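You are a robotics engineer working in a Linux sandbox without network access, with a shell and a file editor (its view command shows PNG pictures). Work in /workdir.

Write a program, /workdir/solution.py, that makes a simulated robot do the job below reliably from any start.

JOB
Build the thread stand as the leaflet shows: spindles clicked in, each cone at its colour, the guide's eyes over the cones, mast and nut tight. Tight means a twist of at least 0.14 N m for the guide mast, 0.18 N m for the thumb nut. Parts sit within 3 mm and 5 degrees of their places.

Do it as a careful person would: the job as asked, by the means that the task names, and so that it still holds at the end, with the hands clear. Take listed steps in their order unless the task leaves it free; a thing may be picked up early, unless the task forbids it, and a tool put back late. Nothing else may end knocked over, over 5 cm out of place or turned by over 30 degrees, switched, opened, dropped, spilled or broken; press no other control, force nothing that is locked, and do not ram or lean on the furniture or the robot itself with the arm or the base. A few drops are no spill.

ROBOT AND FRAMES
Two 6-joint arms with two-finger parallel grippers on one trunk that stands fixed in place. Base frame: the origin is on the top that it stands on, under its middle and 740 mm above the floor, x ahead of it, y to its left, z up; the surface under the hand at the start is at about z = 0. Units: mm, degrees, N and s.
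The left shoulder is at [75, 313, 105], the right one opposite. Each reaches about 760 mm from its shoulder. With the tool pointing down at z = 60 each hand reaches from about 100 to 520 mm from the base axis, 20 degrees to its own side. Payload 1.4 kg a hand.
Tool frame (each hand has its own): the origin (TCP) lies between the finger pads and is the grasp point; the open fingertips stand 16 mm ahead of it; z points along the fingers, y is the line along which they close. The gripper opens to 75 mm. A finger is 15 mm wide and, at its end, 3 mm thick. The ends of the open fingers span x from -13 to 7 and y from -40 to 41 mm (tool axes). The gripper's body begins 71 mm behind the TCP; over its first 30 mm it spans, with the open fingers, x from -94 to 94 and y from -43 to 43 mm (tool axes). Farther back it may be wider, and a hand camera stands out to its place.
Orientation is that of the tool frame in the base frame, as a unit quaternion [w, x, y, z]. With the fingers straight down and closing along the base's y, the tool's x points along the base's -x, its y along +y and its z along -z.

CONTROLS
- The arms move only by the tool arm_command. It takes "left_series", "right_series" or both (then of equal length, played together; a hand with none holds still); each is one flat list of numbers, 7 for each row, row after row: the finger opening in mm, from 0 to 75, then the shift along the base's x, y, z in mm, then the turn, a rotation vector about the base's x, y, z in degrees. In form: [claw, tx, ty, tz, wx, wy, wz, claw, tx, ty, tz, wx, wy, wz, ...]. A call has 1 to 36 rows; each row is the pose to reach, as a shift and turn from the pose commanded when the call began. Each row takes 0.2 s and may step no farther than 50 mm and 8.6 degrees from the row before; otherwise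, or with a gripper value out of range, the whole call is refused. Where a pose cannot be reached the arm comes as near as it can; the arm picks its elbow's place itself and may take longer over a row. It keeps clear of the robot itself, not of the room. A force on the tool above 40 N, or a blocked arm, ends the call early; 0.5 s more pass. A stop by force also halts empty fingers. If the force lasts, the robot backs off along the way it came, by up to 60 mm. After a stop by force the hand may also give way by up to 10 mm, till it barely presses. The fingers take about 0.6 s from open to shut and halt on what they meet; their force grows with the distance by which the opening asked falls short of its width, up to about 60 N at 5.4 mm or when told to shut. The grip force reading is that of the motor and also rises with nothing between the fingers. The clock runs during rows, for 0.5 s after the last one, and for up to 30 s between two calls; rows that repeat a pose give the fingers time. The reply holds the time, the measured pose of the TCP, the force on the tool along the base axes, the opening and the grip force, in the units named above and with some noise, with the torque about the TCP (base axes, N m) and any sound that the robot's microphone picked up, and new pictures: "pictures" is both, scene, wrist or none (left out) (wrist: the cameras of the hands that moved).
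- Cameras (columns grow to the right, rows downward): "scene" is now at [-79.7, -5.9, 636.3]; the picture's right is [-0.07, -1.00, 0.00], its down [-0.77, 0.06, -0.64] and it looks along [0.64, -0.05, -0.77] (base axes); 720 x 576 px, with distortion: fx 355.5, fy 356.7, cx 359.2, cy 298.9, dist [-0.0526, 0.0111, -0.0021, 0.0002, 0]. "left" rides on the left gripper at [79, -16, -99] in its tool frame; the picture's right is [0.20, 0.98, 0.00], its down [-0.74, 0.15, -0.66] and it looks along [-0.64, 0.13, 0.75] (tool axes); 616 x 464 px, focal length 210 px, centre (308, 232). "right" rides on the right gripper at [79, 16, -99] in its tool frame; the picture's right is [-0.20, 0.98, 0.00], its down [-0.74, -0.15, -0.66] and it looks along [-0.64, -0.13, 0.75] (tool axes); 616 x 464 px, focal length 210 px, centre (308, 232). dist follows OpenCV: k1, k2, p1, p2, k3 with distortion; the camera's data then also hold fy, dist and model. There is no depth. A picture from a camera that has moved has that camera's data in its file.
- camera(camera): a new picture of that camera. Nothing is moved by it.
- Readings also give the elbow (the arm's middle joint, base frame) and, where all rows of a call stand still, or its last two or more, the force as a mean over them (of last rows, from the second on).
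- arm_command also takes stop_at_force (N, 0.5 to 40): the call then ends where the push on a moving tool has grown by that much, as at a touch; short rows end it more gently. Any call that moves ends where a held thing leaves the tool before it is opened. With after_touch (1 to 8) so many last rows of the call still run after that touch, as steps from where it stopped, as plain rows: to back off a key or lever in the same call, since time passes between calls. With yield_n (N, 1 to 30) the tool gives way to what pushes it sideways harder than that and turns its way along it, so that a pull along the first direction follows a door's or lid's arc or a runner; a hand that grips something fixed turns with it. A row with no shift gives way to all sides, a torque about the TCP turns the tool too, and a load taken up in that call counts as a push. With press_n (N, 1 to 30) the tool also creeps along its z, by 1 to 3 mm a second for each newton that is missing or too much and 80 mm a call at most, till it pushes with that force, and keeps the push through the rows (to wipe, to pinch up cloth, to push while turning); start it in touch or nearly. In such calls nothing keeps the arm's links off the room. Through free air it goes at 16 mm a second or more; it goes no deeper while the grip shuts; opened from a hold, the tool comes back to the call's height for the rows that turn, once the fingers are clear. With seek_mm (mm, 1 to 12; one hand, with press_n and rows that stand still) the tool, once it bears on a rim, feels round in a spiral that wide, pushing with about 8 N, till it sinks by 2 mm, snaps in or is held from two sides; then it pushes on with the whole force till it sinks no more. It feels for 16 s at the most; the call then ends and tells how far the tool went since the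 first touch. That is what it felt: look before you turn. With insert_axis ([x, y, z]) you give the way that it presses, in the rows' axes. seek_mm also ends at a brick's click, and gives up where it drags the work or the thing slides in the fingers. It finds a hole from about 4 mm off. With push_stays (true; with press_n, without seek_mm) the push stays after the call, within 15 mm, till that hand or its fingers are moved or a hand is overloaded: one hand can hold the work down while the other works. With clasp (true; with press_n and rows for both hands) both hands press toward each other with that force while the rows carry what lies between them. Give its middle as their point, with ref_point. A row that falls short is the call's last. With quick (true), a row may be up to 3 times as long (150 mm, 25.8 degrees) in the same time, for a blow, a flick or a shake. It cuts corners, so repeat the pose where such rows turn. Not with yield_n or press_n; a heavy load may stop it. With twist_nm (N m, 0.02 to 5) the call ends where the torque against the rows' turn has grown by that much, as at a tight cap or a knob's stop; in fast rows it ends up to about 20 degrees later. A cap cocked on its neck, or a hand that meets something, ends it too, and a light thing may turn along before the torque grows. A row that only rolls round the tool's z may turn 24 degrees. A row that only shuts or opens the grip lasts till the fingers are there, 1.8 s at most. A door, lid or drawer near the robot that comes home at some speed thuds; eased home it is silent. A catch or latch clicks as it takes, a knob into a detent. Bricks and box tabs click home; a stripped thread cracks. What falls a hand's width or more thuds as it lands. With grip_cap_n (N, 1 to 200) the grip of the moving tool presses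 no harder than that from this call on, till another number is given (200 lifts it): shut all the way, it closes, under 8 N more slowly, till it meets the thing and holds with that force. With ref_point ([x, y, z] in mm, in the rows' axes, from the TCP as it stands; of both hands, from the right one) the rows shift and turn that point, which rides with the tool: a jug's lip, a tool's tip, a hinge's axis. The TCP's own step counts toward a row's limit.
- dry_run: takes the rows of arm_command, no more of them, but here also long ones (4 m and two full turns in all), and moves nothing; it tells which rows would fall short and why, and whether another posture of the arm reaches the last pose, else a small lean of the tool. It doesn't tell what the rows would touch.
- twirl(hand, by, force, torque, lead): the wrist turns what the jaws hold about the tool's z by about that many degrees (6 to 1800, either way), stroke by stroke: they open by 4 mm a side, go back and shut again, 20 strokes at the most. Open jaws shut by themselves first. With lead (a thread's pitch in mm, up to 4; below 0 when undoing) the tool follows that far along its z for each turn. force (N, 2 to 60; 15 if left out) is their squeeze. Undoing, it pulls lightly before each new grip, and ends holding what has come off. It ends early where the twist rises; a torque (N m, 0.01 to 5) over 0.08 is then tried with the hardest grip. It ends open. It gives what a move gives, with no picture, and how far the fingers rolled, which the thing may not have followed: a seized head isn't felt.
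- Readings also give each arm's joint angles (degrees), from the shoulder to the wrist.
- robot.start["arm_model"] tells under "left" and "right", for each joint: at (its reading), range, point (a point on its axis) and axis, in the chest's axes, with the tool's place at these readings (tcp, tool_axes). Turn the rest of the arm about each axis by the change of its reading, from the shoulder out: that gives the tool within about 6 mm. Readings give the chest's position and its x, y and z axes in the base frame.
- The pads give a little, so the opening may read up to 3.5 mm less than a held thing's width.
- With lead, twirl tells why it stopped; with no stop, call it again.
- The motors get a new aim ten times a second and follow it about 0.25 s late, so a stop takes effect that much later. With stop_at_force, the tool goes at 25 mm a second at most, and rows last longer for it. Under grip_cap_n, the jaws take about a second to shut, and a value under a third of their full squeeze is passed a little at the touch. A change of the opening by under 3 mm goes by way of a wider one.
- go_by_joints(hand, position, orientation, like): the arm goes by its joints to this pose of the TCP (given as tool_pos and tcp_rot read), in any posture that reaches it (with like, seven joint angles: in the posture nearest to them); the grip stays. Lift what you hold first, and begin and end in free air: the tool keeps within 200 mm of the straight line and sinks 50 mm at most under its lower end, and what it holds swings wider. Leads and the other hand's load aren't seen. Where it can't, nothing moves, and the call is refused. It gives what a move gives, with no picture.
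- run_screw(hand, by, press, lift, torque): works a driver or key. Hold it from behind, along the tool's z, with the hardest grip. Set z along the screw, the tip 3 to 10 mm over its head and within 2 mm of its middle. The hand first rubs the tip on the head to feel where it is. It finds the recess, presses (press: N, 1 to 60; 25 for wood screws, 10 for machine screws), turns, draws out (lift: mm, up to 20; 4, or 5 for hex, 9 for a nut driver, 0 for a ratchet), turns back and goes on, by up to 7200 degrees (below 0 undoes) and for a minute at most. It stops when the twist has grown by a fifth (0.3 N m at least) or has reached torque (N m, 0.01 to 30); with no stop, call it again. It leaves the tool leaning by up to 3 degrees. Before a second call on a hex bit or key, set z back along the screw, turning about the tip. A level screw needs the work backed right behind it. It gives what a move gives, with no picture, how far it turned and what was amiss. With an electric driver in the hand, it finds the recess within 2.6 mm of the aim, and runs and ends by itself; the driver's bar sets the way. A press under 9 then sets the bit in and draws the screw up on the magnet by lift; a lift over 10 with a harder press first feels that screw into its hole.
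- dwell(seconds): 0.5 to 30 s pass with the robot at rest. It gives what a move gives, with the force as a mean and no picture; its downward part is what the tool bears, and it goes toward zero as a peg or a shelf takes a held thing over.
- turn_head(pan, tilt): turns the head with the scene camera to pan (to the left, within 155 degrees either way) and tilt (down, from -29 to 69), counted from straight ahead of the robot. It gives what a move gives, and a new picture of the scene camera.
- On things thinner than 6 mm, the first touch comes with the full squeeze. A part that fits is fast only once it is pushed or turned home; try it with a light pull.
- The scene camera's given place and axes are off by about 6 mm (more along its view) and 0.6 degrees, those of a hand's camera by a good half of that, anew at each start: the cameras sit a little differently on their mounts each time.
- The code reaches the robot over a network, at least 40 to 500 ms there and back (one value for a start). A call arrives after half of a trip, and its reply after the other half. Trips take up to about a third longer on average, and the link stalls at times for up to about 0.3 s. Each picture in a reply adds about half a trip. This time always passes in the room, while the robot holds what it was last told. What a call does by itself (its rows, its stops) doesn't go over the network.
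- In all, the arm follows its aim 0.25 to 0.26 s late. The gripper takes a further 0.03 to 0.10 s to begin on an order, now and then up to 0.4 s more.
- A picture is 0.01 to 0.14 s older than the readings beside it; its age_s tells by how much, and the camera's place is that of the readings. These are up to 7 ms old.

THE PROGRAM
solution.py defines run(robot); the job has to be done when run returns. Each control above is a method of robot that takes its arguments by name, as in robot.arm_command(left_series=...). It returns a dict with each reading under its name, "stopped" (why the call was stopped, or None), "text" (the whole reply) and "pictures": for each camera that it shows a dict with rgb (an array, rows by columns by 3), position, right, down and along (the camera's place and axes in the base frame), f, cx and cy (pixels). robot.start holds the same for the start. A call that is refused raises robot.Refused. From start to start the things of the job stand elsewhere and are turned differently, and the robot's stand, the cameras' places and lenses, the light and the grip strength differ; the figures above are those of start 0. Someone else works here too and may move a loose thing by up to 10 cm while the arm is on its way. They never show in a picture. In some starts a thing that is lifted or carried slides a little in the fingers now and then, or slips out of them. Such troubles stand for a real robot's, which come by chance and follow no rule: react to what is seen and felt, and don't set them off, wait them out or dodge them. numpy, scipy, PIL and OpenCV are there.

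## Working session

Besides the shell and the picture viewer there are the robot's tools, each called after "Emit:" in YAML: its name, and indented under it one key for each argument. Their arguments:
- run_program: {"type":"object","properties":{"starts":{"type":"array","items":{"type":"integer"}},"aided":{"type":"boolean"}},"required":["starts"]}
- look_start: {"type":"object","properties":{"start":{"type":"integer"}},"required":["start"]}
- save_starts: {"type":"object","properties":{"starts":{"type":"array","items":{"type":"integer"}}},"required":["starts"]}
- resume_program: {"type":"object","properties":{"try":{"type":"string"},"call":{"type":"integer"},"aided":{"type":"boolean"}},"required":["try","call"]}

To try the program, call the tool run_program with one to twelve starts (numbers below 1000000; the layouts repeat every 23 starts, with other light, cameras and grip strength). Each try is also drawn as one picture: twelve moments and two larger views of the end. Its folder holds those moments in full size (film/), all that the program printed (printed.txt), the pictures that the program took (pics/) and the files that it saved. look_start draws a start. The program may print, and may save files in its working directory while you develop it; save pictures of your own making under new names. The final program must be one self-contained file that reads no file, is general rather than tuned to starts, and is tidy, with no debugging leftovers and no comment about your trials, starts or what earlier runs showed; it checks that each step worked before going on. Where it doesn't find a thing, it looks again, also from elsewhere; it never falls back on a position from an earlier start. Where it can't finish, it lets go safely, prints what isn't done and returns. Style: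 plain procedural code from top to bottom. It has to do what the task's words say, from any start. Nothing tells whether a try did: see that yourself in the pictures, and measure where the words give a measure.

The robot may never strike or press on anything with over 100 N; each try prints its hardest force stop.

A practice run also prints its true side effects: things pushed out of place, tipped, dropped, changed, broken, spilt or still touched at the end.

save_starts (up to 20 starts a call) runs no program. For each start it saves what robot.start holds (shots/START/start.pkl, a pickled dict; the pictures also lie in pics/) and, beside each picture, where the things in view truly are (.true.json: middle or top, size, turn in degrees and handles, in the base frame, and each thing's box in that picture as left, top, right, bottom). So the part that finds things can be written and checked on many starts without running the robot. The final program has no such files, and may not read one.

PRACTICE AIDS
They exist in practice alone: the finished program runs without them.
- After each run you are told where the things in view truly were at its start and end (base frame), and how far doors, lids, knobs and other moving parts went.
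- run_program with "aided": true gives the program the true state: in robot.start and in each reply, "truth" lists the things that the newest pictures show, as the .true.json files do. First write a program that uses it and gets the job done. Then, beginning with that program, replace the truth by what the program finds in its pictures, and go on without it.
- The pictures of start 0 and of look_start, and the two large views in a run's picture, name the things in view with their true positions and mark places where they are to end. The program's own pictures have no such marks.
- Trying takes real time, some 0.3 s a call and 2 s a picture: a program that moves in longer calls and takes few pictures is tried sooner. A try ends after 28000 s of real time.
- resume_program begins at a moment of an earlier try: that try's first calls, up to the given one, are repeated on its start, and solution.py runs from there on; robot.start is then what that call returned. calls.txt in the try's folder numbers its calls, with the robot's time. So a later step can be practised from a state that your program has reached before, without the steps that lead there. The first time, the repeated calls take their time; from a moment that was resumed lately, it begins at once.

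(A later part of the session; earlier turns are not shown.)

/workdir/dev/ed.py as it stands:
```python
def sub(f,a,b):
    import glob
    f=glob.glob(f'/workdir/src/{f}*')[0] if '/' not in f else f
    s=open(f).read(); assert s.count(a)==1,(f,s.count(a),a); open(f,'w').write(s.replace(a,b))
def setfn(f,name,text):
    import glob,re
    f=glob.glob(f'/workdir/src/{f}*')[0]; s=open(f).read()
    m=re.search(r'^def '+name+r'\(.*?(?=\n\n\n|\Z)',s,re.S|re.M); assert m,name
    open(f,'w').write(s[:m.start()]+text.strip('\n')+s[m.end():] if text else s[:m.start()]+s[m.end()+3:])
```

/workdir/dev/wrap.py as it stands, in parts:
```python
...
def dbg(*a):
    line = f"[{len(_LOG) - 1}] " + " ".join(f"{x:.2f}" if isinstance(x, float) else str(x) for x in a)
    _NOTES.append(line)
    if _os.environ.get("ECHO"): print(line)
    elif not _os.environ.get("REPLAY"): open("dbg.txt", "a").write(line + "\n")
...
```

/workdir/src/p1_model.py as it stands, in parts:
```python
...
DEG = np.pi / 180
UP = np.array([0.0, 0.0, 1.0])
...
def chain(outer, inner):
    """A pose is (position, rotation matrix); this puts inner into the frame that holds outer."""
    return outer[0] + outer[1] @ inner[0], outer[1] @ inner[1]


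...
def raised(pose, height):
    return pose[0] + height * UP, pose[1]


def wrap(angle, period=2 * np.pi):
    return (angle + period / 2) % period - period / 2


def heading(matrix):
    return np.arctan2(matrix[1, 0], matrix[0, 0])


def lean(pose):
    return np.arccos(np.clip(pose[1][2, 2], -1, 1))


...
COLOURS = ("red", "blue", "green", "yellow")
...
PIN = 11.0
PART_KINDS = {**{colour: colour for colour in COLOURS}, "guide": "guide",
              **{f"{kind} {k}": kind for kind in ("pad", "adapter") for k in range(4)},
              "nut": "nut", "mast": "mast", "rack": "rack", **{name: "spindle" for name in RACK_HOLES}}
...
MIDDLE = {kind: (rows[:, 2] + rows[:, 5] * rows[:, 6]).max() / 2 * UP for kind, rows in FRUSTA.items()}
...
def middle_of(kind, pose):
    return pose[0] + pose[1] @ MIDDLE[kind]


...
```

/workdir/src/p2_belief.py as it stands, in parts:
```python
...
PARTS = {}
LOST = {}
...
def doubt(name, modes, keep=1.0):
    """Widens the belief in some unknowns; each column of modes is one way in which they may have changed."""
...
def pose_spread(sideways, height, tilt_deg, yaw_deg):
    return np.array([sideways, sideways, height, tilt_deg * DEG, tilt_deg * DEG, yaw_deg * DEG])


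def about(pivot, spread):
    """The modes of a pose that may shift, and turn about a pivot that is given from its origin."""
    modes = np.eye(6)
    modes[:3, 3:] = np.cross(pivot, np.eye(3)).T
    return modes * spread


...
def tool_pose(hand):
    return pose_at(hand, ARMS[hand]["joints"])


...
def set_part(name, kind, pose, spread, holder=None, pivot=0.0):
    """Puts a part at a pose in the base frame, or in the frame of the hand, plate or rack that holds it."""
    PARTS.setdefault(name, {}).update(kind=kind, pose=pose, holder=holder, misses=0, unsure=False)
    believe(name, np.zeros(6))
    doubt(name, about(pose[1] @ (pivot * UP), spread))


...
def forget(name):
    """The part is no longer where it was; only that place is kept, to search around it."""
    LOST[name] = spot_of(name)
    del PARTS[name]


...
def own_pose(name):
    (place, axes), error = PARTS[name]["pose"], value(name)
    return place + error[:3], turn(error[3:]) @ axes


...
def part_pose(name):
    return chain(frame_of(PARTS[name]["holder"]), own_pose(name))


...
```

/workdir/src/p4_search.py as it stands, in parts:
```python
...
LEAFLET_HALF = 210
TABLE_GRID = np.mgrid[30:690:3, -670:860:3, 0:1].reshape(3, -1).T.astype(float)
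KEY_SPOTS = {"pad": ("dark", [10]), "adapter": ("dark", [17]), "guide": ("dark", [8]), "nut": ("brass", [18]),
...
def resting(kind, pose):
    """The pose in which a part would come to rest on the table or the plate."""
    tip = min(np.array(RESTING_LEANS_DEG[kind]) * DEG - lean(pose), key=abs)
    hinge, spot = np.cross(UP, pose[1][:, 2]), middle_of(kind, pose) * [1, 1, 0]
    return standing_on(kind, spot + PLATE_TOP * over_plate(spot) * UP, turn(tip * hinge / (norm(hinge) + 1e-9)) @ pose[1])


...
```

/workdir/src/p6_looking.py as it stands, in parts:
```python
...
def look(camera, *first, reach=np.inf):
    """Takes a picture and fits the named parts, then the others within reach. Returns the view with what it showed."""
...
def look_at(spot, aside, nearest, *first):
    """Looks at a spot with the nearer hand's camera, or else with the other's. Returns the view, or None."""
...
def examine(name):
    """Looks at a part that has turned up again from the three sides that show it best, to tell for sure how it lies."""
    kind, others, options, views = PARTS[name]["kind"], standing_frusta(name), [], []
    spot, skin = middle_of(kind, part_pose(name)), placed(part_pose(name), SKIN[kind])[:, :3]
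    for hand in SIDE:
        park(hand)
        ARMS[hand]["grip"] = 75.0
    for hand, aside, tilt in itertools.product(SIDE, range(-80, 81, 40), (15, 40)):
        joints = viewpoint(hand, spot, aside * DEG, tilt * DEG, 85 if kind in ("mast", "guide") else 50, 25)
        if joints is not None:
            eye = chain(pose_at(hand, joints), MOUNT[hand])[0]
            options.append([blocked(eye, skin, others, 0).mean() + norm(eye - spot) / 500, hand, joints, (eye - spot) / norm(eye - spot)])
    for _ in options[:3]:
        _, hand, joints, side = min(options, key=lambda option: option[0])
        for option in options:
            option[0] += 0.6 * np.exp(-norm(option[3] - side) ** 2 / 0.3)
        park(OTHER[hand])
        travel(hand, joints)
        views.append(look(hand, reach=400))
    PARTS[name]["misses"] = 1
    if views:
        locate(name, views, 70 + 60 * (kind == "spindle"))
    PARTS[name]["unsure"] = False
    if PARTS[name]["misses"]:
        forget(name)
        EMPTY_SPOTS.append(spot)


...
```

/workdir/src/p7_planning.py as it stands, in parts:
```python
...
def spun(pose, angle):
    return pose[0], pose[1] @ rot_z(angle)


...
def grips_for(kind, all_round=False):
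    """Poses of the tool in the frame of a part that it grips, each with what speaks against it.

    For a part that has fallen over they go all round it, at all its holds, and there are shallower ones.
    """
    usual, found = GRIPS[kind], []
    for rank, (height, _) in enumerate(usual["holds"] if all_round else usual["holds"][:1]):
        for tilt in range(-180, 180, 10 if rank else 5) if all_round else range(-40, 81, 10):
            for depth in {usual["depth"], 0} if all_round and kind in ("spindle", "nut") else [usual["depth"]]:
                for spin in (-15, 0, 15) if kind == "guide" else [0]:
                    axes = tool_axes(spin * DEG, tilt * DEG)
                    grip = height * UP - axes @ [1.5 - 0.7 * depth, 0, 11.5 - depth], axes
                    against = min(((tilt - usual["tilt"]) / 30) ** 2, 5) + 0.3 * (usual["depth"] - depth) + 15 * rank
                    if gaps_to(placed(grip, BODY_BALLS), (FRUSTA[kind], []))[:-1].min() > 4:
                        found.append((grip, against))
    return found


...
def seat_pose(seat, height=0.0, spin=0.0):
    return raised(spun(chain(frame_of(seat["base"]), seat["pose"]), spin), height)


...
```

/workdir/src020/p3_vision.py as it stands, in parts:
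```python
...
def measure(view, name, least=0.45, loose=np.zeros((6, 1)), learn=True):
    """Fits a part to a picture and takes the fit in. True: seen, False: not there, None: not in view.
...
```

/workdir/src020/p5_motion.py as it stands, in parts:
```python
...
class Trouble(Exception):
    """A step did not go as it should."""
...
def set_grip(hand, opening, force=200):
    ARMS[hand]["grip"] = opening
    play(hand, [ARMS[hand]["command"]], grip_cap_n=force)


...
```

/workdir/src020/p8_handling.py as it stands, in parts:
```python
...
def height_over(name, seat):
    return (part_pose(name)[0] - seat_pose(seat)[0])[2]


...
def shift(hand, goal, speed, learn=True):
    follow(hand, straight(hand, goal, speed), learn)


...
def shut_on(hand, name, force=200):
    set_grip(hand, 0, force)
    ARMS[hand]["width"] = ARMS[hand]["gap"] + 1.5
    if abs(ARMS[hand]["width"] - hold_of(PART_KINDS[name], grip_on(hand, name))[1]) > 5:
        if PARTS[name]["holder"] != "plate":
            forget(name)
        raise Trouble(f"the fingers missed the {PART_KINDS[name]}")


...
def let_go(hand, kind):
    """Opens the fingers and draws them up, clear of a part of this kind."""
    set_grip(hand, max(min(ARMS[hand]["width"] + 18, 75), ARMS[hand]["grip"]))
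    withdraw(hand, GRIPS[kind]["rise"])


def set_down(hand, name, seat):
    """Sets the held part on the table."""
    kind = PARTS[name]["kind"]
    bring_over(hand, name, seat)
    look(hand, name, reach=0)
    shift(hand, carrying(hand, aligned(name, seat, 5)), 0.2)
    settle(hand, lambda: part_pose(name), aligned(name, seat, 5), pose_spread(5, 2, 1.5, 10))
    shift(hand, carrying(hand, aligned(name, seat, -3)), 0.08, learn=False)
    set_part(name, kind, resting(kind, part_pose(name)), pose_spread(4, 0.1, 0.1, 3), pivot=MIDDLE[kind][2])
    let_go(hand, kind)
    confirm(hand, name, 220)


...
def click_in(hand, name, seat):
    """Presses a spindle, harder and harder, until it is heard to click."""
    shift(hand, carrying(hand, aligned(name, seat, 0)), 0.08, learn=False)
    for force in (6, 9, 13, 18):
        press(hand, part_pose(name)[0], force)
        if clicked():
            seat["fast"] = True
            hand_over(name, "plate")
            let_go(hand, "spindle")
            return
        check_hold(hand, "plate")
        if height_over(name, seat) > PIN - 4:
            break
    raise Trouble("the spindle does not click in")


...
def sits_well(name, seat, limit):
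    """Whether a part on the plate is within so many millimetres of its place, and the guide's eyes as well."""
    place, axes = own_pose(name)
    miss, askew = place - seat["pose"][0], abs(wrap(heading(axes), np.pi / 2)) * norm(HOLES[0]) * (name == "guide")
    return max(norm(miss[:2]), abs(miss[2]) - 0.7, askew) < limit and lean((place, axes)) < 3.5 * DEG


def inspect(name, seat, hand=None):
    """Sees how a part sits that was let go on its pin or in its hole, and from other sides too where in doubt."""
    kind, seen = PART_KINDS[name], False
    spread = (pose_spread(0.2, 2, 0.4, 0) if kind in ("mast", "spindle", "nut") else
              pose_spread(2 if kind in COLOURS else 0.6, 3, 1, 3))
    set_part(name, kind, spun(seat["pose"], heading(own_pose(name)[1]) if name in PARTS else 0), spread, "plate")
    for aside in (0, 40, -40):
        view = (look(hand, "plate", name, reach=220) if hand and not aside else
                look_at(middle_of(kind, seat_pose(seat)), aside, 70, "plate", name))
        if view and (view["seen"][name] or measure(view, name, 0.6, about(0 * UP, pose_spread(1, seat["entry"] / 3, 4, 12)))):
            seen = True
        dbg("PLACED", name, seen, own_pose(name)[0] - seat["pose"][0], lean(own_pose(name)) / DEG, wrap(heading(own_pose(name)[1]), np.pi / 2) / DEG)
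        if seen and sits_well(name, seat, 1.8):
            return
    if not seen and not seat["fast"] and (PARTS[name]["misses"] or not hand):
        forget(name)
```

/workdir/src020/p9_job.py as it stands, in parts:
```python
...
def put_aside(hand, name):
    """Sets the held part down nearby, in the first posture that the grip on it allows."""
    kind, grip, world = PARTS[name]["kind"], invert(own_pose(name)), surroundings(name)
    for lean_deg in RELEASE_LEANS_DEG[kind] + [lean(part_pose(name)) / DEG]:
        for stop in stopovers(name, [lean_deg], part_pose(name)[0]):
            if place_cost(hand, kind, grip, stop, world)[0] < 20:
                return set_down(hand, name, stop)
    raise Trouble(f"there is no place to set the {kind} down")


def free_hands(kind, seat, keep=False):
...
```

```bash
cd /workdir; cat src/p3*.py
```

```text
# ------------------------------------------------------------------ pictures

TINTS = ("steel", "grey", "dark", "light", "brass") + COLOURS
WOOD = {}
POSTS = np.array([[0, 0, 0, *UP, 90, 52, 40], [0, 0, 60, -0.28, 0, 0.96, 300, 24, 24]]
                 + [[*SHOULDER[hand][:2], 0, *UP, 135, 46, 46] for hand in SIDE]
                 + [[SHOULDER[hand][0], SHOULDER[hand][1] + aside, 0, *UP, 4, 50, 50] for hand in SIDE for aside in (-70, 70)])
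SAMPLES = np.random.default_rng(0).standard_normal((1500, 6))
NEAR_FINGER = np.array([(6, 0, 16), (6, 3, 16), (-4, 0, 16), (6, 26, -60), (6, 2, -60), (-48, 0, -22),
                        (-70, 0, -60), (-14, 38, -66)], float)
PALM_CORNERS = np.array([(x, y * half, z) for y in (-1, 1) for x, half, z in (
    (2, 46, -72), (2, 46, -90), (-14, 46, -58), (-94, 46, -54), (-40, 56, -90), (-14, 40, -150))], float)


def project(view, local):
    """Pixels of points given in the camera's frame."""
    depth = np.maximum(local[..., 2], 5)
    x, y = local[..., 0] / depth, local[..., 1] / depth
    if view["dist"].any():
        k1, k2, p1, p2 = view["dist"][:4]
        r2 = np.minimum(x * x + y * y, 4)
        scale = 1 + r2 * (k1 + k2 * r2) + 2 * p1 * y + 2 * p2 * x
        x, y = x * scale + p2 * r2, y * scale + p1 * r2
    lens = view["lens"]
    return np.stack([x * lens[0, 0] + lens[0, 2], y * lens[1, 1] + lens[1, 2]], -1)


def pixels_of(view, points):
    eye, axes = camera_pose(view)
    return project(view, (points - eye) @ axes)


def points_at_height(view, pixels, height):
    """Where the pixels' rays come down to a height; far away for rays that do not."""
    eye, axes = camera_pose(view)
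    flat = cv2.undistortPoints(np.array(pixels, float).reshape(-1, 1, 2), view["lens"], view["dist"])[:, 0]
    rays = np.c_[flat, np.ones(len(flat))] @ axes.T
    return eye + rays * (abs(eye[2] - height) / np.maximum(-rays[:, 2:], 1e-3))


def on_table(points):
    return (points[:, 0] > 20) & (points[:, 0] < 700) & (points[:, 1] > -720) & (points[:, 1] < 900)


def robot_mask(view):
    """The pixels that the robot itself fills, and the picture's rim."""
    mask = np.ones(view["rgb"].shape[:2], np.uint8)
    mask[4:-4, 4:-4] = 0
    eye, axes = camera_pose(view)
    for hand, arm in ARMS.items():
        if hand == view["camera"]:
            seat = camera_seat(hand)
            finger = NEAR_FINGER + [0, arm["gap"] / 2, 0]
            for corners in (finger, finger * [1, -1, 1], PALM_CORNERS):
                hull = cv2.convexHull(project(view, (corners - seat[0]) @ seat[1]).round().astype(np.int32))
                cv2.fillConvexPoly(mask, hull, 1)
                cv2.polylines(mask, [hull], True, 1, 4)
        else:
            balls = np.vstack(arm_balls(hand, arm["joints"], arm["gap"]))
            local = (balls[:, :3] - eye) @ axes
            for pixel, at, radius in zip(project(view, local), local, balls[:, 3]):
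                if at[2] > max(60, 0.45 * norm(at)):
                    cv2.circle(mask, pixel.astype(int), int(view["lens"][0, 0] * radius * norm(at) / at[2] ** 2 + 2), 1, -1)
    return mask > 0


def tint_maps(light, red, warm):
    """How much each pixel looks like each of TINTS, from its brightness and hue relative to the wood."""
    def near(centre_red, centre_warm, inner, outer):
        return ramp(np.hypot(red - centre_red, warm - centre_warm), outer, inner)
    grey = near(-0.16, -0.3, 0.12, 0.29)
    dark = np.maximum(grey, ramp(light, -0.8, -1.3) * near(-0.1, -0.2, 0.3, 0.45)) * ramp(light, 0.05, -0.55)
    return np.stack([0 * grey, grey, dark, grey * ramp(light, -0.7, 0), near(0.17, 0.6, 0.28, 0.52),
                     near(1.1, -0.2, 0.45, 0.9), near(-0.65, -0.9, 0.33, 0.62), near(-0.85, 0.2, 0.32, 0.62),
                     near(-0.02, 0.75, 0.28, 0.58)])


def edge_maps(tones):
    """The strength, from 0 to 1, of an edge across each of eight directions."""
    tones = tones * np.float32([1, 1.3, 1.3])
    across, down = (cv2.Sobel(tones, cv2.CV_32F, dx, 1 - dx, scale=1 / 8) for dx in (1, 0))
    xx, xy, yy = (across * across).sum(-1), (across * down).sum(-1), (down * down).sum(-1)
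    maps = []
    for angle in np.arange(8) * np.pi / 8:
        c, s = float(np.cos(angle)), float(np.sin(angle))
        strength = c * c * xx + 2 * c * s * xy + s * s * yy
        maps.append(strength / (strength + 0.05 ** 2 + 4 * (xx + yy - strength)))
    return np.stack(maps)


def make_view(camera, picture):
    """A picture with its camera's data and the maps that the fits work on."""
    axes = Rotation.from_matrix(np.transpose([picture["right"], picture["down"], picture["along"]])).as_matrix()
    view = dict(camera=camera, given=(np.array(picture["position"], float), axes),
                dist=np.array(picture.get("dist", np.zeros(5)), float),
                rgb=cv2.GaussianBlur(np.float32(picture["rgb"]), (0, 0), 0.6),
                lens=np.array([[picture["f"], 0, picture["cx"] - 0.5],
                               [0, picture.get("fy", picture["f"]), picture["cy"] - 0.5], [0, 0, 1]]))
    if camera in SIDE:
        view["joints"] = inverse(camera, chain(view["given"], invert(MOUNT[camera])))
        note_joints(camera, view["joints"])
    view["hidden"] = robot_mask(view)
    logs = np.log(view["rgb"] + 12)
    tones = np.dstack([logs.mean(-1), logs[..., 0] - logs[..., 1], logs[..., 1] - logs[..., 2]])
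    rows, columns = np.array(np.nonzero(~view["hidden"][::6, ::6])) * 6
    table = tones[rows, columns][on_table(points_at_height(view, np.c_[columns, rows], 0))]
    table = table[(abs(table[:, 1] - 0.2) < 0.15) & (abs(table[:, 2] - 0.38) < 0.17)]
    if len(table) > 300:
        WOOD[camera] = np.median(table, 0)
    view["tones"] = tones - WOOD.get(camera, np.float32([4.9, 0.17, 0.32]))
    view["tints"] = tint_maps(*cv2.split(view["tones"]))
    view["edges"] = edge_maps(tones)
    return view


# ------------------------------------------------------------------ outlines

def ring(radius, spacing):
    count = max(int(2 * np.pi * radius / spacing), 10)
    angles = np.arange(count) * (2 * np.pi / count)
    return np.array([np.cos(angles), np.sin(angles), 0 * angles]).T


def marks(points, along, outward, tint):
    """Outline samples: rows of (point, direction of the edge, outward direction, tint inside)."""
    rows = np.empty((len(points), 10))
    rows[:, :3], rows[:, 3:6], rows[:, 6:9], rows[:, 9] = points, along, outward, TINTS.index(tint)
    return rows


def moved_marks(pose, rows):
    return np.c_[rows[:, :3] @ pose[1].T + pose[0], rows[:, 3:6] @ pose[1].T, rows[:, 6:9] @ pose[1].T, rows[:, 9]]


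def body_outline(body, eye, spacing):
    """The rims and flanks of a turned body that stand out for an eye given in the body's frame."""
    profile, tint, rounding = body["profile"], body["colour"], body["rounding"]
    steps = np.diff(profile, axis=0)
    normals = steps[:, ::-1] * [1, -1] / norm(steps, axis=1)[:, None]
    found = []
    for index in range(1, len(profile) - 1):
        before, after = normals[index - 1], normals[index]
        if before[0] * after[1] - before[1] * after[0] > 0:
            corner = profile[index] - rounding * (before + after) / (1 + before @ after)
            spokes = ring(corner[0], spacing)
            sight = np.c_[spokes @ eye, np.full(len(spokes), eye[2])] - corner
            faces = (sight @ before > 0).astype(int) + (sight @ after > 0)
            across = sight[:, ::-1] * [1, -1]
            outward = np.where(faces[:, None] == 1, across * (across @ (before + after))[:, None], before + after)
            outward = (spokes * outward[:, :1] + UP * outward[:, 1:]) / norm(outward, axis=1)[:, None]
            rows = marks(spokes * corner[0] + UP * corner[1] + rounding * outward, spokes @ rot_z(np.pi / 2), outward, tint)
            rows[faces == 2, 9] = TINTS.index("steel")
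            found.append(rows[(faces == 1) | ((faces == 2) & (index in body["creases"]))])
    for (radius, height), step, normal in zip(profile, steps, normals):
        if step[1] > 2:
            cosine = (radius - normal[1] * (eye[2] - height) / normal[0]) / max(norm(eye[:2]), 1e-6)
            count = int(norm(step) / spacing) + 1
            flank = [radius, height] + step * (np.arange(count)[:, None] + 0.5) / count
            for sign in (-1, 1) if abs(cosine) < 1 else ():
                spoke = rot_z(np.arctan2(eye[1], eye[0]) + sign * np.arccos(cosine))[:, 0]
                plane = np.array([spoke, UP])
                found.append(marks(flank @ plane, step @ plane / norm(step), normal @ plane, tint))
    return np.vstack(found)


def disc_outline(centre, radius, spacing, tint):
    spokes = ring(radius, 0.7 * spacing)
    return marks(centre + radius * spokes, spokes @ rot_z(np.pi / 2), spokes, tint)


def far_edges(half, eye, spacing, tint):
    """Those edges of a block's top face behind which the eye sees the table."""
    found = []
    for quarter in range(4):
        (outward, along, _), reach, length = rot_z(quarter * np.pi / 2).T, half[quarter % 2], half[1 - quarter % 2]
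        if eye @ outward < reach:
            stations = np.arange(-0.86 * length, 0.86 * length, 2.5 * spacing)[:, None]
            found.append(marks(reach * outward + stations * along, along, outward, tint))
    return found


def shape_outline(kind, eye, spacing):
    """The outline of a part in its own frame; the rack's takes in the spindles that stand in it."""
    if kind == "plate":
        found = far_edges([PLATE_HALF] * 2, eye, spacing, "light")
        for hole, dot, colour in zip(HOLES, DOTS, PARTS["plate"]["colours"]):
            found += [disc_outline(hole, 4.9, spacing, "dark"), disc_outline(dot, 10.3, spacing, colour)]
    elif kind == "rack":
        found = far_edges(RACK_HALF, eye, spacing, "steel")
        for name, hole in RACK_HOLES.items():
            foot = hole - PIN * UP
            found.append(moved_marks((foot, np.eye(3)), shape_outline("spindle", eye - foot, 1.5 * spacing))
                         if name in racked() else disc_outline(hole, 5.2, spacing, "steel"))
    else:
        found = [moved_marks(body["pose"], body_outline(body, (eye - body["pose"][0]) @ body["pose"][1], spacing))
                 for body in SHAPES[kind] if body["colour"]]
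    rows = np.vstack(found)
    return rows[~blocked(eye, rows[:, :3], FRUSTA[kind], -0.6)]


def blocked(eye, points, frusta, margin):
    """Whether the line from each point to the eye passes through one of the frusta, grown by a margin."""
    if not len(frusta):
        return np.zeros(len(points), bool)
    rays, starts = eye - points, points[:, None] - frusta[:, :3]
    axis, length, foot, top = frusta[:, 3:6], frusta[:, 6], frusta[:, 7], frusta[:, 8]
    level, climb = (starts * axis).sum(-1), rays @ axis.T + 1e-9
    ends = (-margin - level) / climb, (length + margin - level) / climb
    first, last = np.maximum(np.minimum(*ends), 0), np.minimum(np.maximum(*ends), 1)
    radius, growth = foot + margin + (top - foot) / length * level, (top - foot) / length * climb
    a = (rays ** 2).sum(-1)[:, None] - climb ** 2 - growth ** 2
    b = (starts * rays[:, None]).sum(-1) - level * climb - radius * growth
    c = (starts ** 2).sum(-1) - level ** 2 - radius ** 2
    least = np.min([t * (a * t + 2 * b) + c for t in (first, last, np.clip(-b / (a + 1e-9), first, last))], 0)
    return ((least < 0) & (first < last)).any(1)


def whole_outline(view, kind, pose, pitch):
    """A part's outline, sampled every few pixels: points, their outward directions in the picture, and tints."""
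    eye, axes = camera_pose(view)
    local_eye = (eye - pose[0]) @ pose[1]
    rows = moved_marks(pose, shape_outline(kind, local_eye, pitch * norm(local_eye - MIDDLE[kind]) / view["lens"][0, 0]))
    local = (rows[:, :3] - eye) @ axes
    pixels = project(view, local)
    normals = (project(view, local + 0.1 * rows[:, 3:6] @ axes) - pixels)[:, ::-1] * [1, -1]
    normals *= np.sign(((project(view, local + 0.1 * rows[:, 6:9] @ axes) - pixels) * normals).sum(1))[:, None]
    normals /= norm(normals, axis=1)[:, None] + 1e-12
    return rows[:, :3], normals, rows[:, 9].astype(int)


def outline(view, kind, pose, others, pitch=2.5):
    """That much of an outline as nothing hides, and what share of the whole it is."""
    eye, axes = camera_pose(view)
    points, normals, tints = whole_outline(view, kind, pose, pitch)
    local = (points - eye) @ axes
    shown = ~lookup(view["hidden"][None], 0, project(view, local)) & (local[:, 2] > 25)
    shown[shown] = ~blocked(eye, points[shown], others, 1.0)
    return points[shown], normals[shown], tints[shown], shown.sum() / max(len(shown), 1)


def lookup(maps, layers, pixels):
    columns = np.clip(pixels[..., 0] + 0.5, 0, maps.shape[2] - 1).astype(int)
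    rows = np.clip(pixels[..., 1] + 0.5, 0, maps.shape[1] - 1).astype(int)
    return maps[layers, rows, columns]


def match(view, pixels, normals, tints, reach=1.5):
    """How well each outline sample lies on an edge that has the part's colour on its inner side."""
    directions = np.round(np.arctan2(normals[:, 1], normals[:, 0]) * 8 / np.pi).astype(int) % 8
    edge = lookup(view["edges"], directions, pixels)
    inside = lookup(view["tints"], tints, pixels - reach * normals)
    outside = lookup(view["tints"], tints, pixels + reach * normals)
    return np.where(tints == 0, edge, 0.5 * edge * (0.3 + 0.7 * inside) + 0.5 * (inside - 0.8 * outside))


def standing_frusta(*without):
    """All that is known to stand about or be held, as frusta."""
    return np.vstack([frusta_at(part["kind"], part_pose(name)) for name, part in PARTS.items() if name not in without]
                     + [POSTS])


# ------------------------------------------------------------------ fitting a part to a picture

def pixel_rates(view, points, centre):
    """The points' pixels, and how these move with a shift of the part and a turn about its centre."""
    pixels = pixels_of(view, points)
    moves = [np.tile(unit, (len(points), 1)) for unit in np.eye(3)] + [np.cross(unit, points - centre) for unit in np.eye(3)]
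    return pixels, (pixels_of(view, points + 1e-4 * np.array(moves)) - pixels) / 1e-4


def nudged(pose, change):
    return pose[0] + change[:3], turn(change[3:]) @ pose[1]


def edge_offsets(view, pixels, normals, width):
    """How far along its normal each sample lies from the likeliest edge, and how clear that edge is."""
    steps = np.arange(-5, 5.1, 0.5)
    lines = pixels[:, None] + normals[:, None] * steps[:, None]
    aside = normals[:, None, ::-1] * [0.8, -0.8]
    shades = sum(cv2.remap(view["rgb"], np.float32(lines + k * aside), None, cv2.INTER_CUBIC) for k in (-1, 0, 1)) / 3
    slope = norm(shades[:, 2:] - shades[:, :-2], axis=2) / (norm(shades, axis=2).mean(1)[:, None] + 25)
    before, middle, after = slope[:, :-2], slope[:, 1:-1], slope[:, 2:]
    merit = np.sqrt(middle) * (middle >= before) * (middle > after) * np.exp(-0.5 * (steps[2:-2] / width) ** 2)
    best = np.arange(len(pixels)), merit.argmax(1)
    bend = np.minimum(before[best] - 2 * middle[best] + after[best], -1e-9)
    offsets = steps[2:-2][best[1]] + np.clip(0.25 * (before[best] - after[best]) / bend, -0.25, 0.25)
    return offsets, ramp(middle[best], 0.02, 0.09) * (merit[best] > 0)


def rough_fits(view, kind, pose, others, root):
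    """A few poses, in units of the prior's spread, at which the outline matches best."""
    points, normals, tints, _ = outline(view, kind, pose, others, 4)
    if len(points) < 6:
        return []
    pixels, rates = pixel_rates(view, points, pose[0])
    rates = np.float32(root.T @ rates.reshape(6, -1))
    span = np.sqrt((rates ** 2).sum() / len(points))
    seeds, scale = np.zeros((1, 6)), 1.3
    while span * scale > 0.8:
        count = len(SAMPLES) if span > 3 else 300
        trials = np.vstack([seeds, seeds[np.arange(count) % len(seeds)] + scale * SAMPLES[:count]])
        moves = (np.float32(trials) @ rates).reshape(len(trials), -1, 2)
        scores = match(view, np.float32(pixels) + moves, np.float32(normals), tints).mean(1) - 0.004 * (trials ** 2).sum(1)
        seeds = []
        while len(seeds) < 6 and scores.max() > -1:
            best = scores.argmax()
            seeds.append(trials[best])
            scores[((moves - moves[best]) ** 2).sum(2).mean(1) < 1.5 ** 2] = -1
        seeds, scale = np.array(seeds), scale / 2.5
    return list(seeds[:3])


def fine_fit(view, kind, pose, others, root, guess):
    """Slides the outline onto the picture's edges, from a guess in units of the prior's spread."""
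    for width in (2.0, 1.5, 1.2):
        trial = nudged(pose, root @ guess)
        points, normals, tints, share = outline(view, kind, trial, others)
        if len(points) < 10:
            return None
        pixels, rates = pixel_rates(view, points, trial[0])
        offsets, clear = edge_offsets(view, pixels, normals, width)
        design = np.c_[(rates * normals).sum(2).T @ root, np.full(len(points), 0.15 if tints.any() else 0.35)]
        wanted = offsets + design[:, :6] @ guess
        misses = offsets
        for _ in range(4):
            weights = clear / (1 + (misses / (0.4 * width)) ** 2) ** 2 / (0.45 ** 2 + 0.05 ** 2 * len(points))
            information = design.T @ (design * weights[:, None])
            pull = design.T @ (weights * wanted)
            solution = np.linalg.solve(information + np.eye(7), pull)
            misses = wanted - design @ solution
        guess = solution[:6]
    swell = information[:6, 6] / (information[6, 6] + 1)
    return dict(guess=guess, share=share, count=len(points), pose=nudged(pose, root @ guess),
                information=information[:6, :6] - np.outer(swell, information[6, :6]), pull=pull[:6] - swell * pull[6],
                snug=float(np.mean(np.minimum(2 * clear, 1) / (1 + (misses / 0.8) ** 4))),
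                score=float(match(view, pixels, normals, tints).mean()))


def evidence(fit, cov):
    """The log likelihood of a fit under a prior of this covariance."""
    spread = np.eye(6) + cov @ fit["information"]
    return (fit["pull"] @ np.linalg.solve(spread, cov @ fit["pull"]) - np.linalg.slogdet(spread)[1]) / 2


def best_fit(view, kind, pose, others, firm, slide=np.zeros((6, 1))):
    """The likeliest fit of a part whose pose has the covariance firm, unless it has slid in the modes of slide."""
    root = np.linalg.cholesky(firm + slide @ slide.T)
    whiten = np.linalg.inv(root)
    guesses = rough_fits(view, kind, pose, others, root) + [np.zeros(6)] * bool(slide.any())
    fits = list(filter(None, (fine_fit(view, kind, pose, others, root, guess) for guess in guesses)))
    for fit in fits:
        slid = evidence(fit, np.eye(6)) > evidence(fit, whiten @ firm @ whiten.T) + 6
        fit.update(whiten=whiten, slid=slid, merit=fit["snug"] + fit["score"] - 0.008 * norm(fit["guess"]) ** 2 - 0.03 * slid)
    return max(fits, key=lambda fit: fit["merit"], default=None)


def measure(view, name, least=0.45, loose=np.zeros((6, 1)), learn=True):
    """Fits a part to a picture and takes the fit in. True: seen, False: not there, None: not in view.

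    The part may have slid in the modes of loose; the fit itself tells whether it has.
    """
    part, pose, camera = PARTS[name], part_pose(name), camera_pose(view)
    others = standing_frusta(name, *(racked() if name == "rack" else ()))
    points, _, _, share = outline(view, part["kind"], pose, others)
    if len(points) < 12 or share < 0.15:
        return None
    rows = sensitivity(lambda: chain(camera, chain(invert(camera_pose(view)), part_pose(name))),
                       [name, view["camera"], part["holder"]])
    blur = np.diag(pose_spread(0.05 + 0.12 * norm(pose[0] - camera[0]) / view["lens"][0, 0], 0.2, 0.08, 0.08) ** 2)
    fit = best_fit(view, part["kind"], pose, others, rows @ BELIEF["cov"] @ rows.T + blur,
                   rows[:, BELIEF["slots"][name]] @ loose)
    if not fit:
        return None
    view.setdefault("fits", {})[name] = f"{fit['snug']:.2f}/{fit['score']:.2f}/{share:.1f}/{norm(fit['guess']):.1f}" + " SLID" * bool(fit["slid"])  # dbg
    least -= 0.08 * (part["kind"] in ("spindle", "rack"))
    if fit["snug"] < least or (fit["score"] < 0.7 * least and fit["snug"] < 0.8) or norm(fit["guess"]) > 6:
        if share < 0.5:
            return None
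        part["misses"] += 1
        return False
    part["misses"] = 0
    if learn and not part["unsure"]:
        doubt(name, loose * fit["slid"])
        soften = np.linalg.inv(np.eye(6) + fit["information"] @ fit["whiten"] @ blur @ fit["whiten"].T)
        fuse(fit["whiten"] @ rows, soften @ fit["information"], soften @ fit["pull"])
    return True
```

```bash
cd /workdir/dev; cat ed.py; python3 - <<'EOF'
from ed import *
sub("p8", '''    set_part(name, kind, resting(kind, part_pose(name)), pose_spread(4, 0.1, 0.1, 3), pivot=MIDDLE[kind][2])
    let_go(hand, kind)
''', '''    on_edge = kind == "guide" and np.sin(lean(part_pose(name))) > 0.5
    set_part(name, kind, resting(kind, part_pose(name)), pose_spread(4, 0.1, 0.1, 3), pivot=MIDDLE[kind][2])
    if on_edge:
        set_grip(hand, 75)
        shift(hand, chain(tool_pose(hand), (-80 * UP, np.eye(3))), 0.25)
    let_go(hand, kind)
''')
sub("p8", '''    """Sets the held part on the table."""''', '''    """Sets the held part on the table. A guide that is stood on its edge to be turned over slides down off the fingers."""''')
sub("p8", '''        if PARTS[name]["holder"] != "plate":
            forget(name)
        raise Trouble(f"the fingers missed''', '''        forget(name)
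        raise Trouble(f"the fingers missed''')
sub("p8", '''        if height_over(name, seat) > PIN - 4:
            break
    raise Trouble("the spindle does not click in")''', '''        if height_over(name, seat) > PIN - 4:
            break
    shift(hand, raised(tool_pose(hand), PIN + 2), 0.1, learn=False)
    raise Trouble("the spindle does not click in")''')
sub("p8", '''    kind, seen = PART_KINDS[name], False
''', '''    kind, sightings = PART_KINDS[name], int(hand is not None or seat["fast"])
''')
sub("p8", '''            seen = True
        dbg("PLACED", name, seen,''', '''            sightings += 1
        dbg("PLACED", name, sightings,''')
sub("p8", '''        if seen and sits_well(name, seat, 1.8):
            return
    if not seen and not seat["fast"]''', '''        if sightings > 1 and sits_well(name, seat, 1.8):
            return
    if sightings < 2 and not seat["fast"]''')
sub("p8", '''    """Sees how a part sits that was let go on its pin or in its hole, and from other sides too where in doubt."""''',
 '''    """Sees how a part sits on its pin or in its hole, and from other sides too where in doubt.

    Unless a hand has just let go of it there, it has to be seen from two sides.
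    """''')
sub("p9", '''                return set_down(hand, name, stop)
''', '''                set_down(hand, name, stop)
                PARTS[name]["unsure"] = name in LOST
                return
''')
sub("p7", '''                    against = min(((tilt - usual["tilt"]) / 30) ** 2, 5) + 0.3 * (usual["depth"] - depth) + 15 * rank
''', '''                    against = (min(((tilt - usual["tilt"]) / 30) ** 2, 5) + 8 * (kind in ("mast", "nut") and abs(tilt) > 65)
                               + 0.3 * (usual["depth"] - depth) + 15 * rank)
''')
sub("p4", "-670:860:3", "-650:860:3")
EOF
cat t7.py smoke.py; cat lg.sh
```

```text
def sub(f,a,b):
    import glob
    f=glob.glob(f'/workdir/src/{f}*')[0] if '/' not in f else f
    s=open(f).read(); assert s.count(a)==1,(f,s.count(a),a); open(f,'w').write(s.replace(a,b))
def setfn(f,name,text):
    import glob,re
    f=glob.glob(f'/workdir/src/{f}*')[0]; s=open(f).read()
    m=re.search(r'^def '+name+r'\(.*?(?=\n\n\n|\Z)',s,re.S|re.M); assert m,name
    open(f,'w').write(s[:m.start()]+text.strip('\n')+s[m.end():] if text else s[:m.start()]+s[m.end()+3:])
"""offline planning: t7.py RUN:START [fall]"""
exec(open('lib.py').read())
I=np.eye(3)
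def load(f):
    import rp
    load_at(f,min(int(x.split('_')[-1][:-4]) for x in glob.glob(rp.folder(f)+'/state_*.pkl')))
    for h in SIDE: ARMS[h].update(joints=PARKED[h],grip=75,failed=[])
def tl(p): return f"{p['name'][:3]} {p['hand'][0].upper()}{np.arctan2(-p['grip'][1][2,0],-p['grip'][1][2,2])/DEG:.0f}h{hold_of(PARTS[p['name']]['kind'],p['grip'])[0]}o{p['opening']}r{np.arcsin(chain(part_pose(p['name']),p['grip'])[1][2,1])/DEG:.0f}/{p['cost']:.0f}" if 'grip' in p else 'NONE'
if __name__=='__main__':
  for i in sys.argv[1:]:
    load(i)
    steps=[[('mast',seat_on('plate',[0,0,0],13))]]+[[(k or COLOURS[c],seat_on('plate',56*CORNERS[c]+z*UP,d,s)) for c in range(4)] for k,z,d,s in (('spindle',-11,11,0),('pad',0,95,32),('adapter',10,85,22),(None,10,85,0))]+[[('guide',seat_on('plate',[0,0,165],26))],[('nut',seat_on('plate',[0,0,181],10))]]
    t0=time.time()
    for si,step in enumerate(steps):
      rng=np.random.default_rng([int(os.environ.get('SEED',0)),int(i.split(':')[1]),si])
      victim=rng.integers(len(step))
      for j,(k,seat) in enumerate(hardest_first(step)):
        names=[n for n in PARTS if PARTS[n]['kind']==k and PARTS[n]['holder']!='plate']; t=time.time()
        if not names: set_part(next(n for n in PART_KINDS if PART_KINDS[n]==k and n not in PARTS),k,seat['pose'],pose_spread(1,1,1,1),'plate'); continue
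        s=k[:2]+':'; p={}
        fall=os.environ.get('FALL') and j==victim and k[:2] in os.environ.get('K',k)
        if fall:
            names=names[:1]; n=names[0]; a=rng.choice([x for x in RESTING_LEANS_DEG[k] if x]) if k not in('pad','guide') else 0; p0=part_pose(n)[0]
            for _ in range(200):
                u=rng.random()**.6; sp=(p0*u+(1-u)*seat_pose(seat)[0]+rng.normal(0,45,3))*[1,1,0]; y=rng.uniform(0,360); P=standing_on(k,sp+17*over_plate(sp)*UP,rot_z(y*DEG)@rot_y(a*DEG))
                if gaps_to(placed(P,SKIN[k]),surroundings(n))[:-1].min()>-1 and gaps_to(np.vstack([placed(part_pose(o),SKIN[PARTS[o]['kind']]) for o in PARTS if o!=n]),(frusta_at(k,P),[]))[:-1].min()>-1: break
            forget(n); set_part(n,k,P,pose_spread(1,1,1,1)); s+=f"fell{a}@{sp[:2].round()}{'P'*int(over_plate(sp))}y{y:.0f} "
        for _ in range(6 if fall or not os.environ.get('FALL') else 0):
            p=next_move(names,seat)
            if p is NO_PLAN: p=clearing_move(names[0],seat)
            s+=tl(p)
            if 'grip' not in p or p['seat'] is seat: break
            kk=PARTS[p['name']]['kind']; s+=f">{middle_of(kk,p['seat']['pose'])[:2]}l{lean(p['seat']['pose'])/DEG:.0f} "; set_part(p['name'],kk,resting(kk,p['seat']['pose']),pose_spread(1,1,1,1))
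        if p is NO_PLAN: pickle.dump(({x:globals()[x] for x in ("BELIEF","PARTS","ARMS","LOST","BOXES")},names[0],seat),open(f'/tmp/none_{i[3:]}_{k}.pkl','wb'))
        if p and (os.environ.get('ALL') or 'NONE' in s or '>' in s or 'fell' in s or p['cost']>6): print(i,s+f" ({time.time()-t:.0f}s)",flush=True)
        set_part(p.get('name',names[0]),k,seat['pose'],pose_spread(1,1,1,1),'plate')
"""Kinematic stand-in for the robot: finds Python errors and planning dead ends. smoke.py RUN:START ...  (env DROP=p: random drops)"""
__name__='x'
exec(open('t7.py').read())
import collections
def keep_state(*a): pass
CL=[0,0]; rng=np.random.default_rng(int(os.environ.get('SEED',0))); DROP=float(os.environ.get('DROP',0)); FELL={}
def play(hand,commands,**o):
    arm=ARMS[hand]; arm['command']=commands[-1]; note_joints(hand,commands[-1]-arm['ease']); CL[0]+=1; CL[1]+=.5+.2*len(commands)
    arm['force']=np.zeros(3); arm['torque']=np.array([0,0,.5]); ROBOT['heard']='snap'
    arm['gap']=arm['grip']
    if arm['grip']==0:
        p=tool_pose(hand)[0]; n=min((n for n in PARTS if n not in('plate','rack')),key=lambda n:norm(chain(part_pose(n),(hold_of(PARTS[n]['kind'],grip_on(hand,n))[0]*UP,I))[0]-p)); arm['gap']=hold_of(PARTS[n]['kind'],grip_on(hand,n))[1]-1.5
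        if held_by(hand) in FELL: arm['gap']=0
        elif held_by(hand) and rng.random()<DROP:
            if rng.random()<.5: FELL[n]=part_pose(n)[0]; arm['gap']=0; raise Trouble('drop '+n)
            raise Trouble('force '+n)
        if 'twist_nm' in o:
            BELIEF['mean'][BELIEF['slots'][n][2]]-=1; return dict(stopped='torque')
    return dict(stopped=None)
def act(*a,**k): pass
def take_stand(h,j): pass
def snap(c): return {}
def look(c,*f,reach=0): return dict(seen=collections.defaultdict(lambda:all(n not in FELL for n in f),plate=True))
def measure(v,n,*a,**k): return n not in FELL
def find_missing(v,names):
    for n in list(FELL):
      if n in missing():
        k=PART_KINDS[n]; a=rng.choice(RESTING_LEANS_DEG[k][:1 if k=='guide' else 9])
        for _ in range(500):
            sp=(FELL[n]+rng.normal(0,50,3))*[1,1,0]; P=standing_on(k,sp+17*over_plate(sp)*UP,rot_z(rng.uniform(0,7))@rot_y(a*DEG))
            if gaps_to(placed(P,SKIN[k]),surroundings(n))[:-1].min()>-1: break
        print('  fell',n,a,sp.round()); set_part(n,k,P,pose_spread(1,1,1,1)); PARTS[n]['unsure']=True; PARTS[n]['P']=P; KEPT[n]=P; del FELL[n]
KEPT={}
def locate(n,views,r): set_part(n,PART_KINDS[n],KEPT[n],pose_spread(1,1,1,1))
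for i in sys.argv[1:]:
    load(i); NOTES.clear(); t0=time.time(); CL[:]=0,0; ROBOT['pan']=5; FELL.clear()
    for a in ARMS.values(): a.update(command=a['joints'],ease=np.zeros(6),friction=np.ones(6),gap=75,width=0)
    try:
      for seats,fasten in leaflet():
        for kind,seat in hardest_first(seats):
            if any(p['kind']==kind and p['holder']!='plate' for p in PARTS.values()): install(kind,seat,fasten)
            else: set_part(next(n for n in PART_KINDS if PART_KINDS[n]==kind and n not in PARTS),kind,seat['pose'],pose_spread(1,1,1,1),'plate')
      for h in SIDE: park(h)
    except Trouble as x: print('FAILED',x)
    print(i,CL,'cpu',round(time.time()-t0),'tight travels',[round(n[3]) for n in NOTES if n[0]=='  travel' and n[3]<0],'screw',[round(n[2]-n[3]) for n in NOTES if n[0]=='screw'],[(n[1],round(n[3])) for n in NOTES if n[0]=='PLAN' and n[3]>7],flush=True)
#!/bin/bash
# lg.sh RUN START LO HI [exclude regex]
f=$(printf "/workdir/runs/%03d_start$2/dbg.txt" $1)
awk -v lo=$3 -v hi=$4 '{n=substr($1,2)+0; if(n>=lo&&n<=hi)print}' $f | grep -v "${5:-miss \|travel\|STATE\|stroke\|height\|TEXT stop}" | tr -s ' ' | cut -c1-${W:-190}
```

```bash
cd /workdir/dev; python3 - <<'EOF'
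from ed import *
setfn("p8", "inspect", '''
def inspect(name, seat, hand=None):
    """Sees how a part sits on its pin or in its hole, and from other sides too where in doubt.

    Each view votes on whether it is there at all, and so does a hand that has just let go of it.
    """
    kind, votes = PART_KINDS[name], int(hand is not None)
    spread = (pose_spread(0.2, 2, 0.4, 0) if kind in ("mast", "spindle", "nut") else
              pose_spread(2 if kind in COLOURS else 0.6, 3, 1, 3))
    set_part(name, kind, spun(seat["pose"], heading(own_pose(name)[1]) if name in PARTS else 0), spread, "plate")
    for aside in (0, 40, -40):
        view = (look(hand, "plate", name, reach=220) if hand and not aside else
                look_at(middle_of(kind, seat_pose(seat)), aside, 70, "plate", name))
        seen = view and (view["seen"][name] or measure(view, name, 0.6, about(0 * UP, pose_spread(1, seat["entry"] / 3, 4, 12))))
        votes += {True: 1, None: 0, False: -1}[seen]
        dbg("PLACED", name, votes, own_pose(name)[0] - seat["pose"][0], lean(own_pose(name)) / DEG, wrap(heading(own_pose(name)[1]), np.pi / 2) / DEG)
        if votes > 1 and sits_well(name, seat, 1.8):
            return
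    if votes < 1 and not seat["fast"]:
        forget(name)
''')
EOF
tail -c 300 ../src/p8*; export OMP_NUM_THREADS=1 OPENBLAS_NUM_THREADS=1
grep -h "PLACED" ../runs/01[78]_*/dbg.txt | grep -c False; grep -h "PLACED" ../runs/01[78]_*/dbg.txt | wc -l;  grep "PLACED" ../runs/0{17,18,20}_*/dbg.txt | grep -A1 False | cut -c1-150 | head -60
(timeout 550 python3 t7.py 18:47 18:53 18:68 18:73 18:74 18:79 > /tmp/a.txt 2>&1 &
timeout 550 python3 t7.py 18:83 18:84 18:85 18:104 18:108 18:112 > /tmp/b.txt 2>&1; wait); cat /tmp/a.txt /tmp/b.txt
```

```text
lse: -1}[seen]
        dbg("PLACED", name, votes, own_pose(name)[0] - seat["pose"][0], lean(own_pose(name)) / DEG, wrap(heading(own_pose(name)[1]), np.pi / 2) / DEG)
        if votes > 1 and sits_well(name, seat, 1.8):
            return
    if votes < 1 and not seat["fast"]:
        forget(name)


3
387
../runs/018_start53/dbg.txt:[234] PLACED spindle 2 False [0. 0. 0.] 0.00 0.00
../runs/018_start53/dbg.txt:[237] PLACED spindle 2 False [0. 0. 0.] 0.00 0.00
../runs/018_start53/dbg.txt:[240] PLACED spindle 2 False [0. 0. 0.] 0.00 0.00
../runs/018_start53/dbg.txt:[284] PLACED spindle 2 True [-0.03 -0.03 -0.63] 0.17 15.50
--
../runs/020_start101/dbg.txt:[204] PLACED spindle 3 False [0. 0. 0.] 0.00 0.00
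../runs/020_start101/dbg.txt:[207] PLACED spindle 3 False [0. 0. 0.] 0.00 0.00
../runs/020_start101/dbg.txt:[210] PLACED spindle 3 False [0. 0. 0.] 0.00 0.00
../runs/020_start101/dbg.txt:[289] PLACED spindle 3 True [0.06 0.09 0.31] 0.03 -28.43
--
../runs/020_start104/dbg.txt:[700] PLACED adapter 1 False [0. 0. 0.] 0.00 0.00
../runs/020_start104/dbg.txt:[703] PLACED adapter 1 False [0. 0. 0.] 0.00 0.00
../runs/020_start104/dbg.txt:[706] PLACED adapter 1 False [0. 0. 0.] 0.00 0.00
../runs/020_start104/dbg.txt:[889] PLACED adapter 2 True [ 0.37  0.06 -0.81] 1.25 -29.64
--
../runs/020_start104/dbg.txt:[1369] PLACED guide False [0. 0. 0.] 0.00 0.00
../runs/020_start104/dbg.txt:[1372] PLACED guide False [0. 0. 0.] 0.00 0.00
../runs/020_start104/dbg.txt:[1375] PLACED guide False [0. 0. 0.] 0.00 0.00
../runs/020_start108/dbg.txt:[167] PLACED mast True [-0.01  0.   -0.52] 0.12 0.00
../runs/020_start108/dbg.txt:[278] PLACED spindle 0 False [0. 0. 0.] 0.00 -31.34
../runs/020_start108/dbg.txt:[281] PLACED spindle 0 True [ 0.1  -0.02  1.13] 0.05 -31.34
../runs/020_start108/dbg.txt:[300] PLACED spindle 0 False [0. 0. 0.] 0.00 -31.34
../runs/020_start108/dbg.txt:[303] PLACED spindle 0 True [ 0.07 -0.01  0.9 ] 0.12 -31.34
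../runs/020_start108/dbg.txt:[322] PLACED spindle 0 False [0. 0. 0.] 0.00 -31.34
../runs/020_start108/dbg.txt:[325] PLACED spindle 0 True [ 0.14 -0.05  0.7 ] 0.08 -31.34
../runs/020_start108/dbg.txt:[342] PLACED spindle 0 False [0. 0. 0.] 0.00 -31.34
../runs/020_start108/dbg.txt:[345] PLACED spindle 0 True [ 0.09 -0.01  0.97] 0.02 -31.34
../runs/020_start108/dbg.txt:[361] PLACED spindle 0 False [0. 0. 0.] 0.00 -31.34
../runs/020_start108/dbg.txt:[364] PLACED spindle 0 True [ 0.11 -0.03  1.14] 0.11 -31.34
../runs/020_start108/dbg.txt:[382] PLACED spindle 0 False [0. 0. 0.] 0.00 -31.34
../runs/020_start108/dbg.txt:[385] PLACED spindle 0 True [ 0.1  -0.03  1.01] 0.30 -31.33
../runs/020_start108/dbg.txt:[401] PLACED spindle 0 False [0. 0. 0.] 0.00 -31.33
../runs/020_start108/dbg.txt:[404] PLACED spindle 0 True [0.03 0.01 1.07] 0.16 -31.34
../runs/020_start108/dbg.txt:[422] PLACED spindle 0 False [0. 0. 0.] 0.00 -31.34
../runs/020_start108/dbg.txt:[425] PLACED spindle 0 True [ 0.09 -0.02  0.82] 0.13 -31.34
../runs/020_start108/dbg.txt:[443] PLACED spindle 0 False [0. 0. 0.] 0.00 -31.34
../runs/020_start108/dbg.txt:[446] PLACED spindle 0 True [ 0.08 -0.02  0.94] 0.13 -31.34
../runs/020_start108/dbg.txt:[465] PLACED spindle 0 False [0. 0. 0.] 0.00 -31.34
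../runs/020_start108/dbg.txt:[468] PLACED spindle 0 True [ 0.11 -0.03  0.85] 0.15 -31.34
--
../runs/020_start110/dbg.txt:[282] PLACED spindle 1 False [0. 0. 0.] 0.00 0.00
../runs/020_start110/dbg.txt:[285] PLACED spindle 1 False [0. 0. 0.] 0.00 0.00
../runs/020_start110/dbg.txt:[288] PLACED spindle 1 False [0. 0. 0.] 0.00 0.00
../runs/020_start110/dbg.txt:[368] PLACED spindle 1 True [-0.    0.   -0.11] 0.17 -44.89
--
../runs/020_start92/dbg.txt:[637] PLACED adapter 1 False [0. 0. 0.] 0.00 0.00
../runs/020_start92/dbg.txt:[640] PLACED adapter 1 False [0. 0. 0.] 0.00 0.00
../runs/020_start92/dbg.txt:[643] PLACED adapter 1 False [0. 0. 0.] 0.00 0.00
../runs/020_start92/dbg.txt:[774] PLACED adapter 2 True [ 0.34 -0.07 -0.53] 1.01 -30.99
--
../runs/020_start93/dbg.txt:[200] PLACED spindle 3 False [0. 0. 0.] 0.00 0.00
../runs/020_start93/dbg.txt:[203] PLACED spindle 3 False [0. 0. 0.] 0.00 0.00
../runs/020_start93/dbg.txt:[206] PLACED spindle 3 False [0. 0. 0.] 0.00 0.00
../runs/020_start93/dbg.txt:[261] PLACED spindle 3 True [-0.04  0.07  0.33] 0.21 -29.02
--
../runs/020_start93/dbg.txt:[749] PLACED guide False [0. 0. 0.] 0.00 0.00
../runs/020_start93/dbg.txt:[752] PLACED guide False [0. 0. 0.] 0.00 0.00
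../runs/020_start93/dbg.txt:[755] PLACED guide False [0. 0. 0.] 0.00 0.00
../runs/020_start95/dbg.txt:[185] PLACED mast True [-0.01  0.    0.8 ] 0.21 0.00
18:47 ad:ada L-30h9o57r-0/7 (0s)
18:53 nu:nut R0h18o52r0/5>[ 410. -280.]l0 nut R40h18o52r0/0 (3s)
Traceback (most recent call last):
  File "/workdir/dev/t7.py", line 11, in <module>
    load(i)
    ~~~~^^^
  File "/workdir/dev/t7.py", line 6, in load
    load_at(f,min(int(x.split('_')[-1][:-4]) for x in glob.glob(rp.folder(f)+'/state_*.pkl')))
                                                                ~~~~~~~~~^^^
  File "/workdir/dev/rp.py", line 6, in folder
    def folder(f): return glob.glob(f'/workdir/runs/{f}')[0] if '_' in f else glob.glob(f'/workdir/runs/{int(f.split(":")[0]):03d}_start{f.split(":")[1]}')[0]
                                                                              ~~~~~~~~~~~~~~~~~~~~~~~~~~~~~~~~~~~~~~~~~~~~~~~~~~~~~~~~~~~~~~~~~~~~~~~~~~~~~^^^
IndexError: list index out of range
18:84 ad:ada L-20h9o57r-0/7 (0s)
Traceback (most recent call last):
  File "/workdir/dev/t7.py", line 11, in <module>
    load(i)
    ~~~~^^^
  File "/workdir/dev/t7.py", line 6, in load
    load_at(f,min(int(x.split('_')[-1][:-4]) for x in glob.glob(rp.folder(f)+'/state_*.pkl')))
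                                                                ~~~~~~~~~^^^
  File "/workdir/dev/rp.py", line 6, in folder
    def folder(f): return glob.glob(f'/workdir/runs/{f}')[0] if '_' in f else glob.glob(f'/workdir/runs/{int(f.split(":")[0]):03d}_start{f.split(":")[1]}')[0]
                                                                              ~~~~~~~~~~~~~~~~~~~~~~~~~~~~~~~~~~~~~~~~~~~~~~~~~~~~~~~~~~~~~~~~~~~~~~~~~~~~~^^^
IndexError: list index out of range
```

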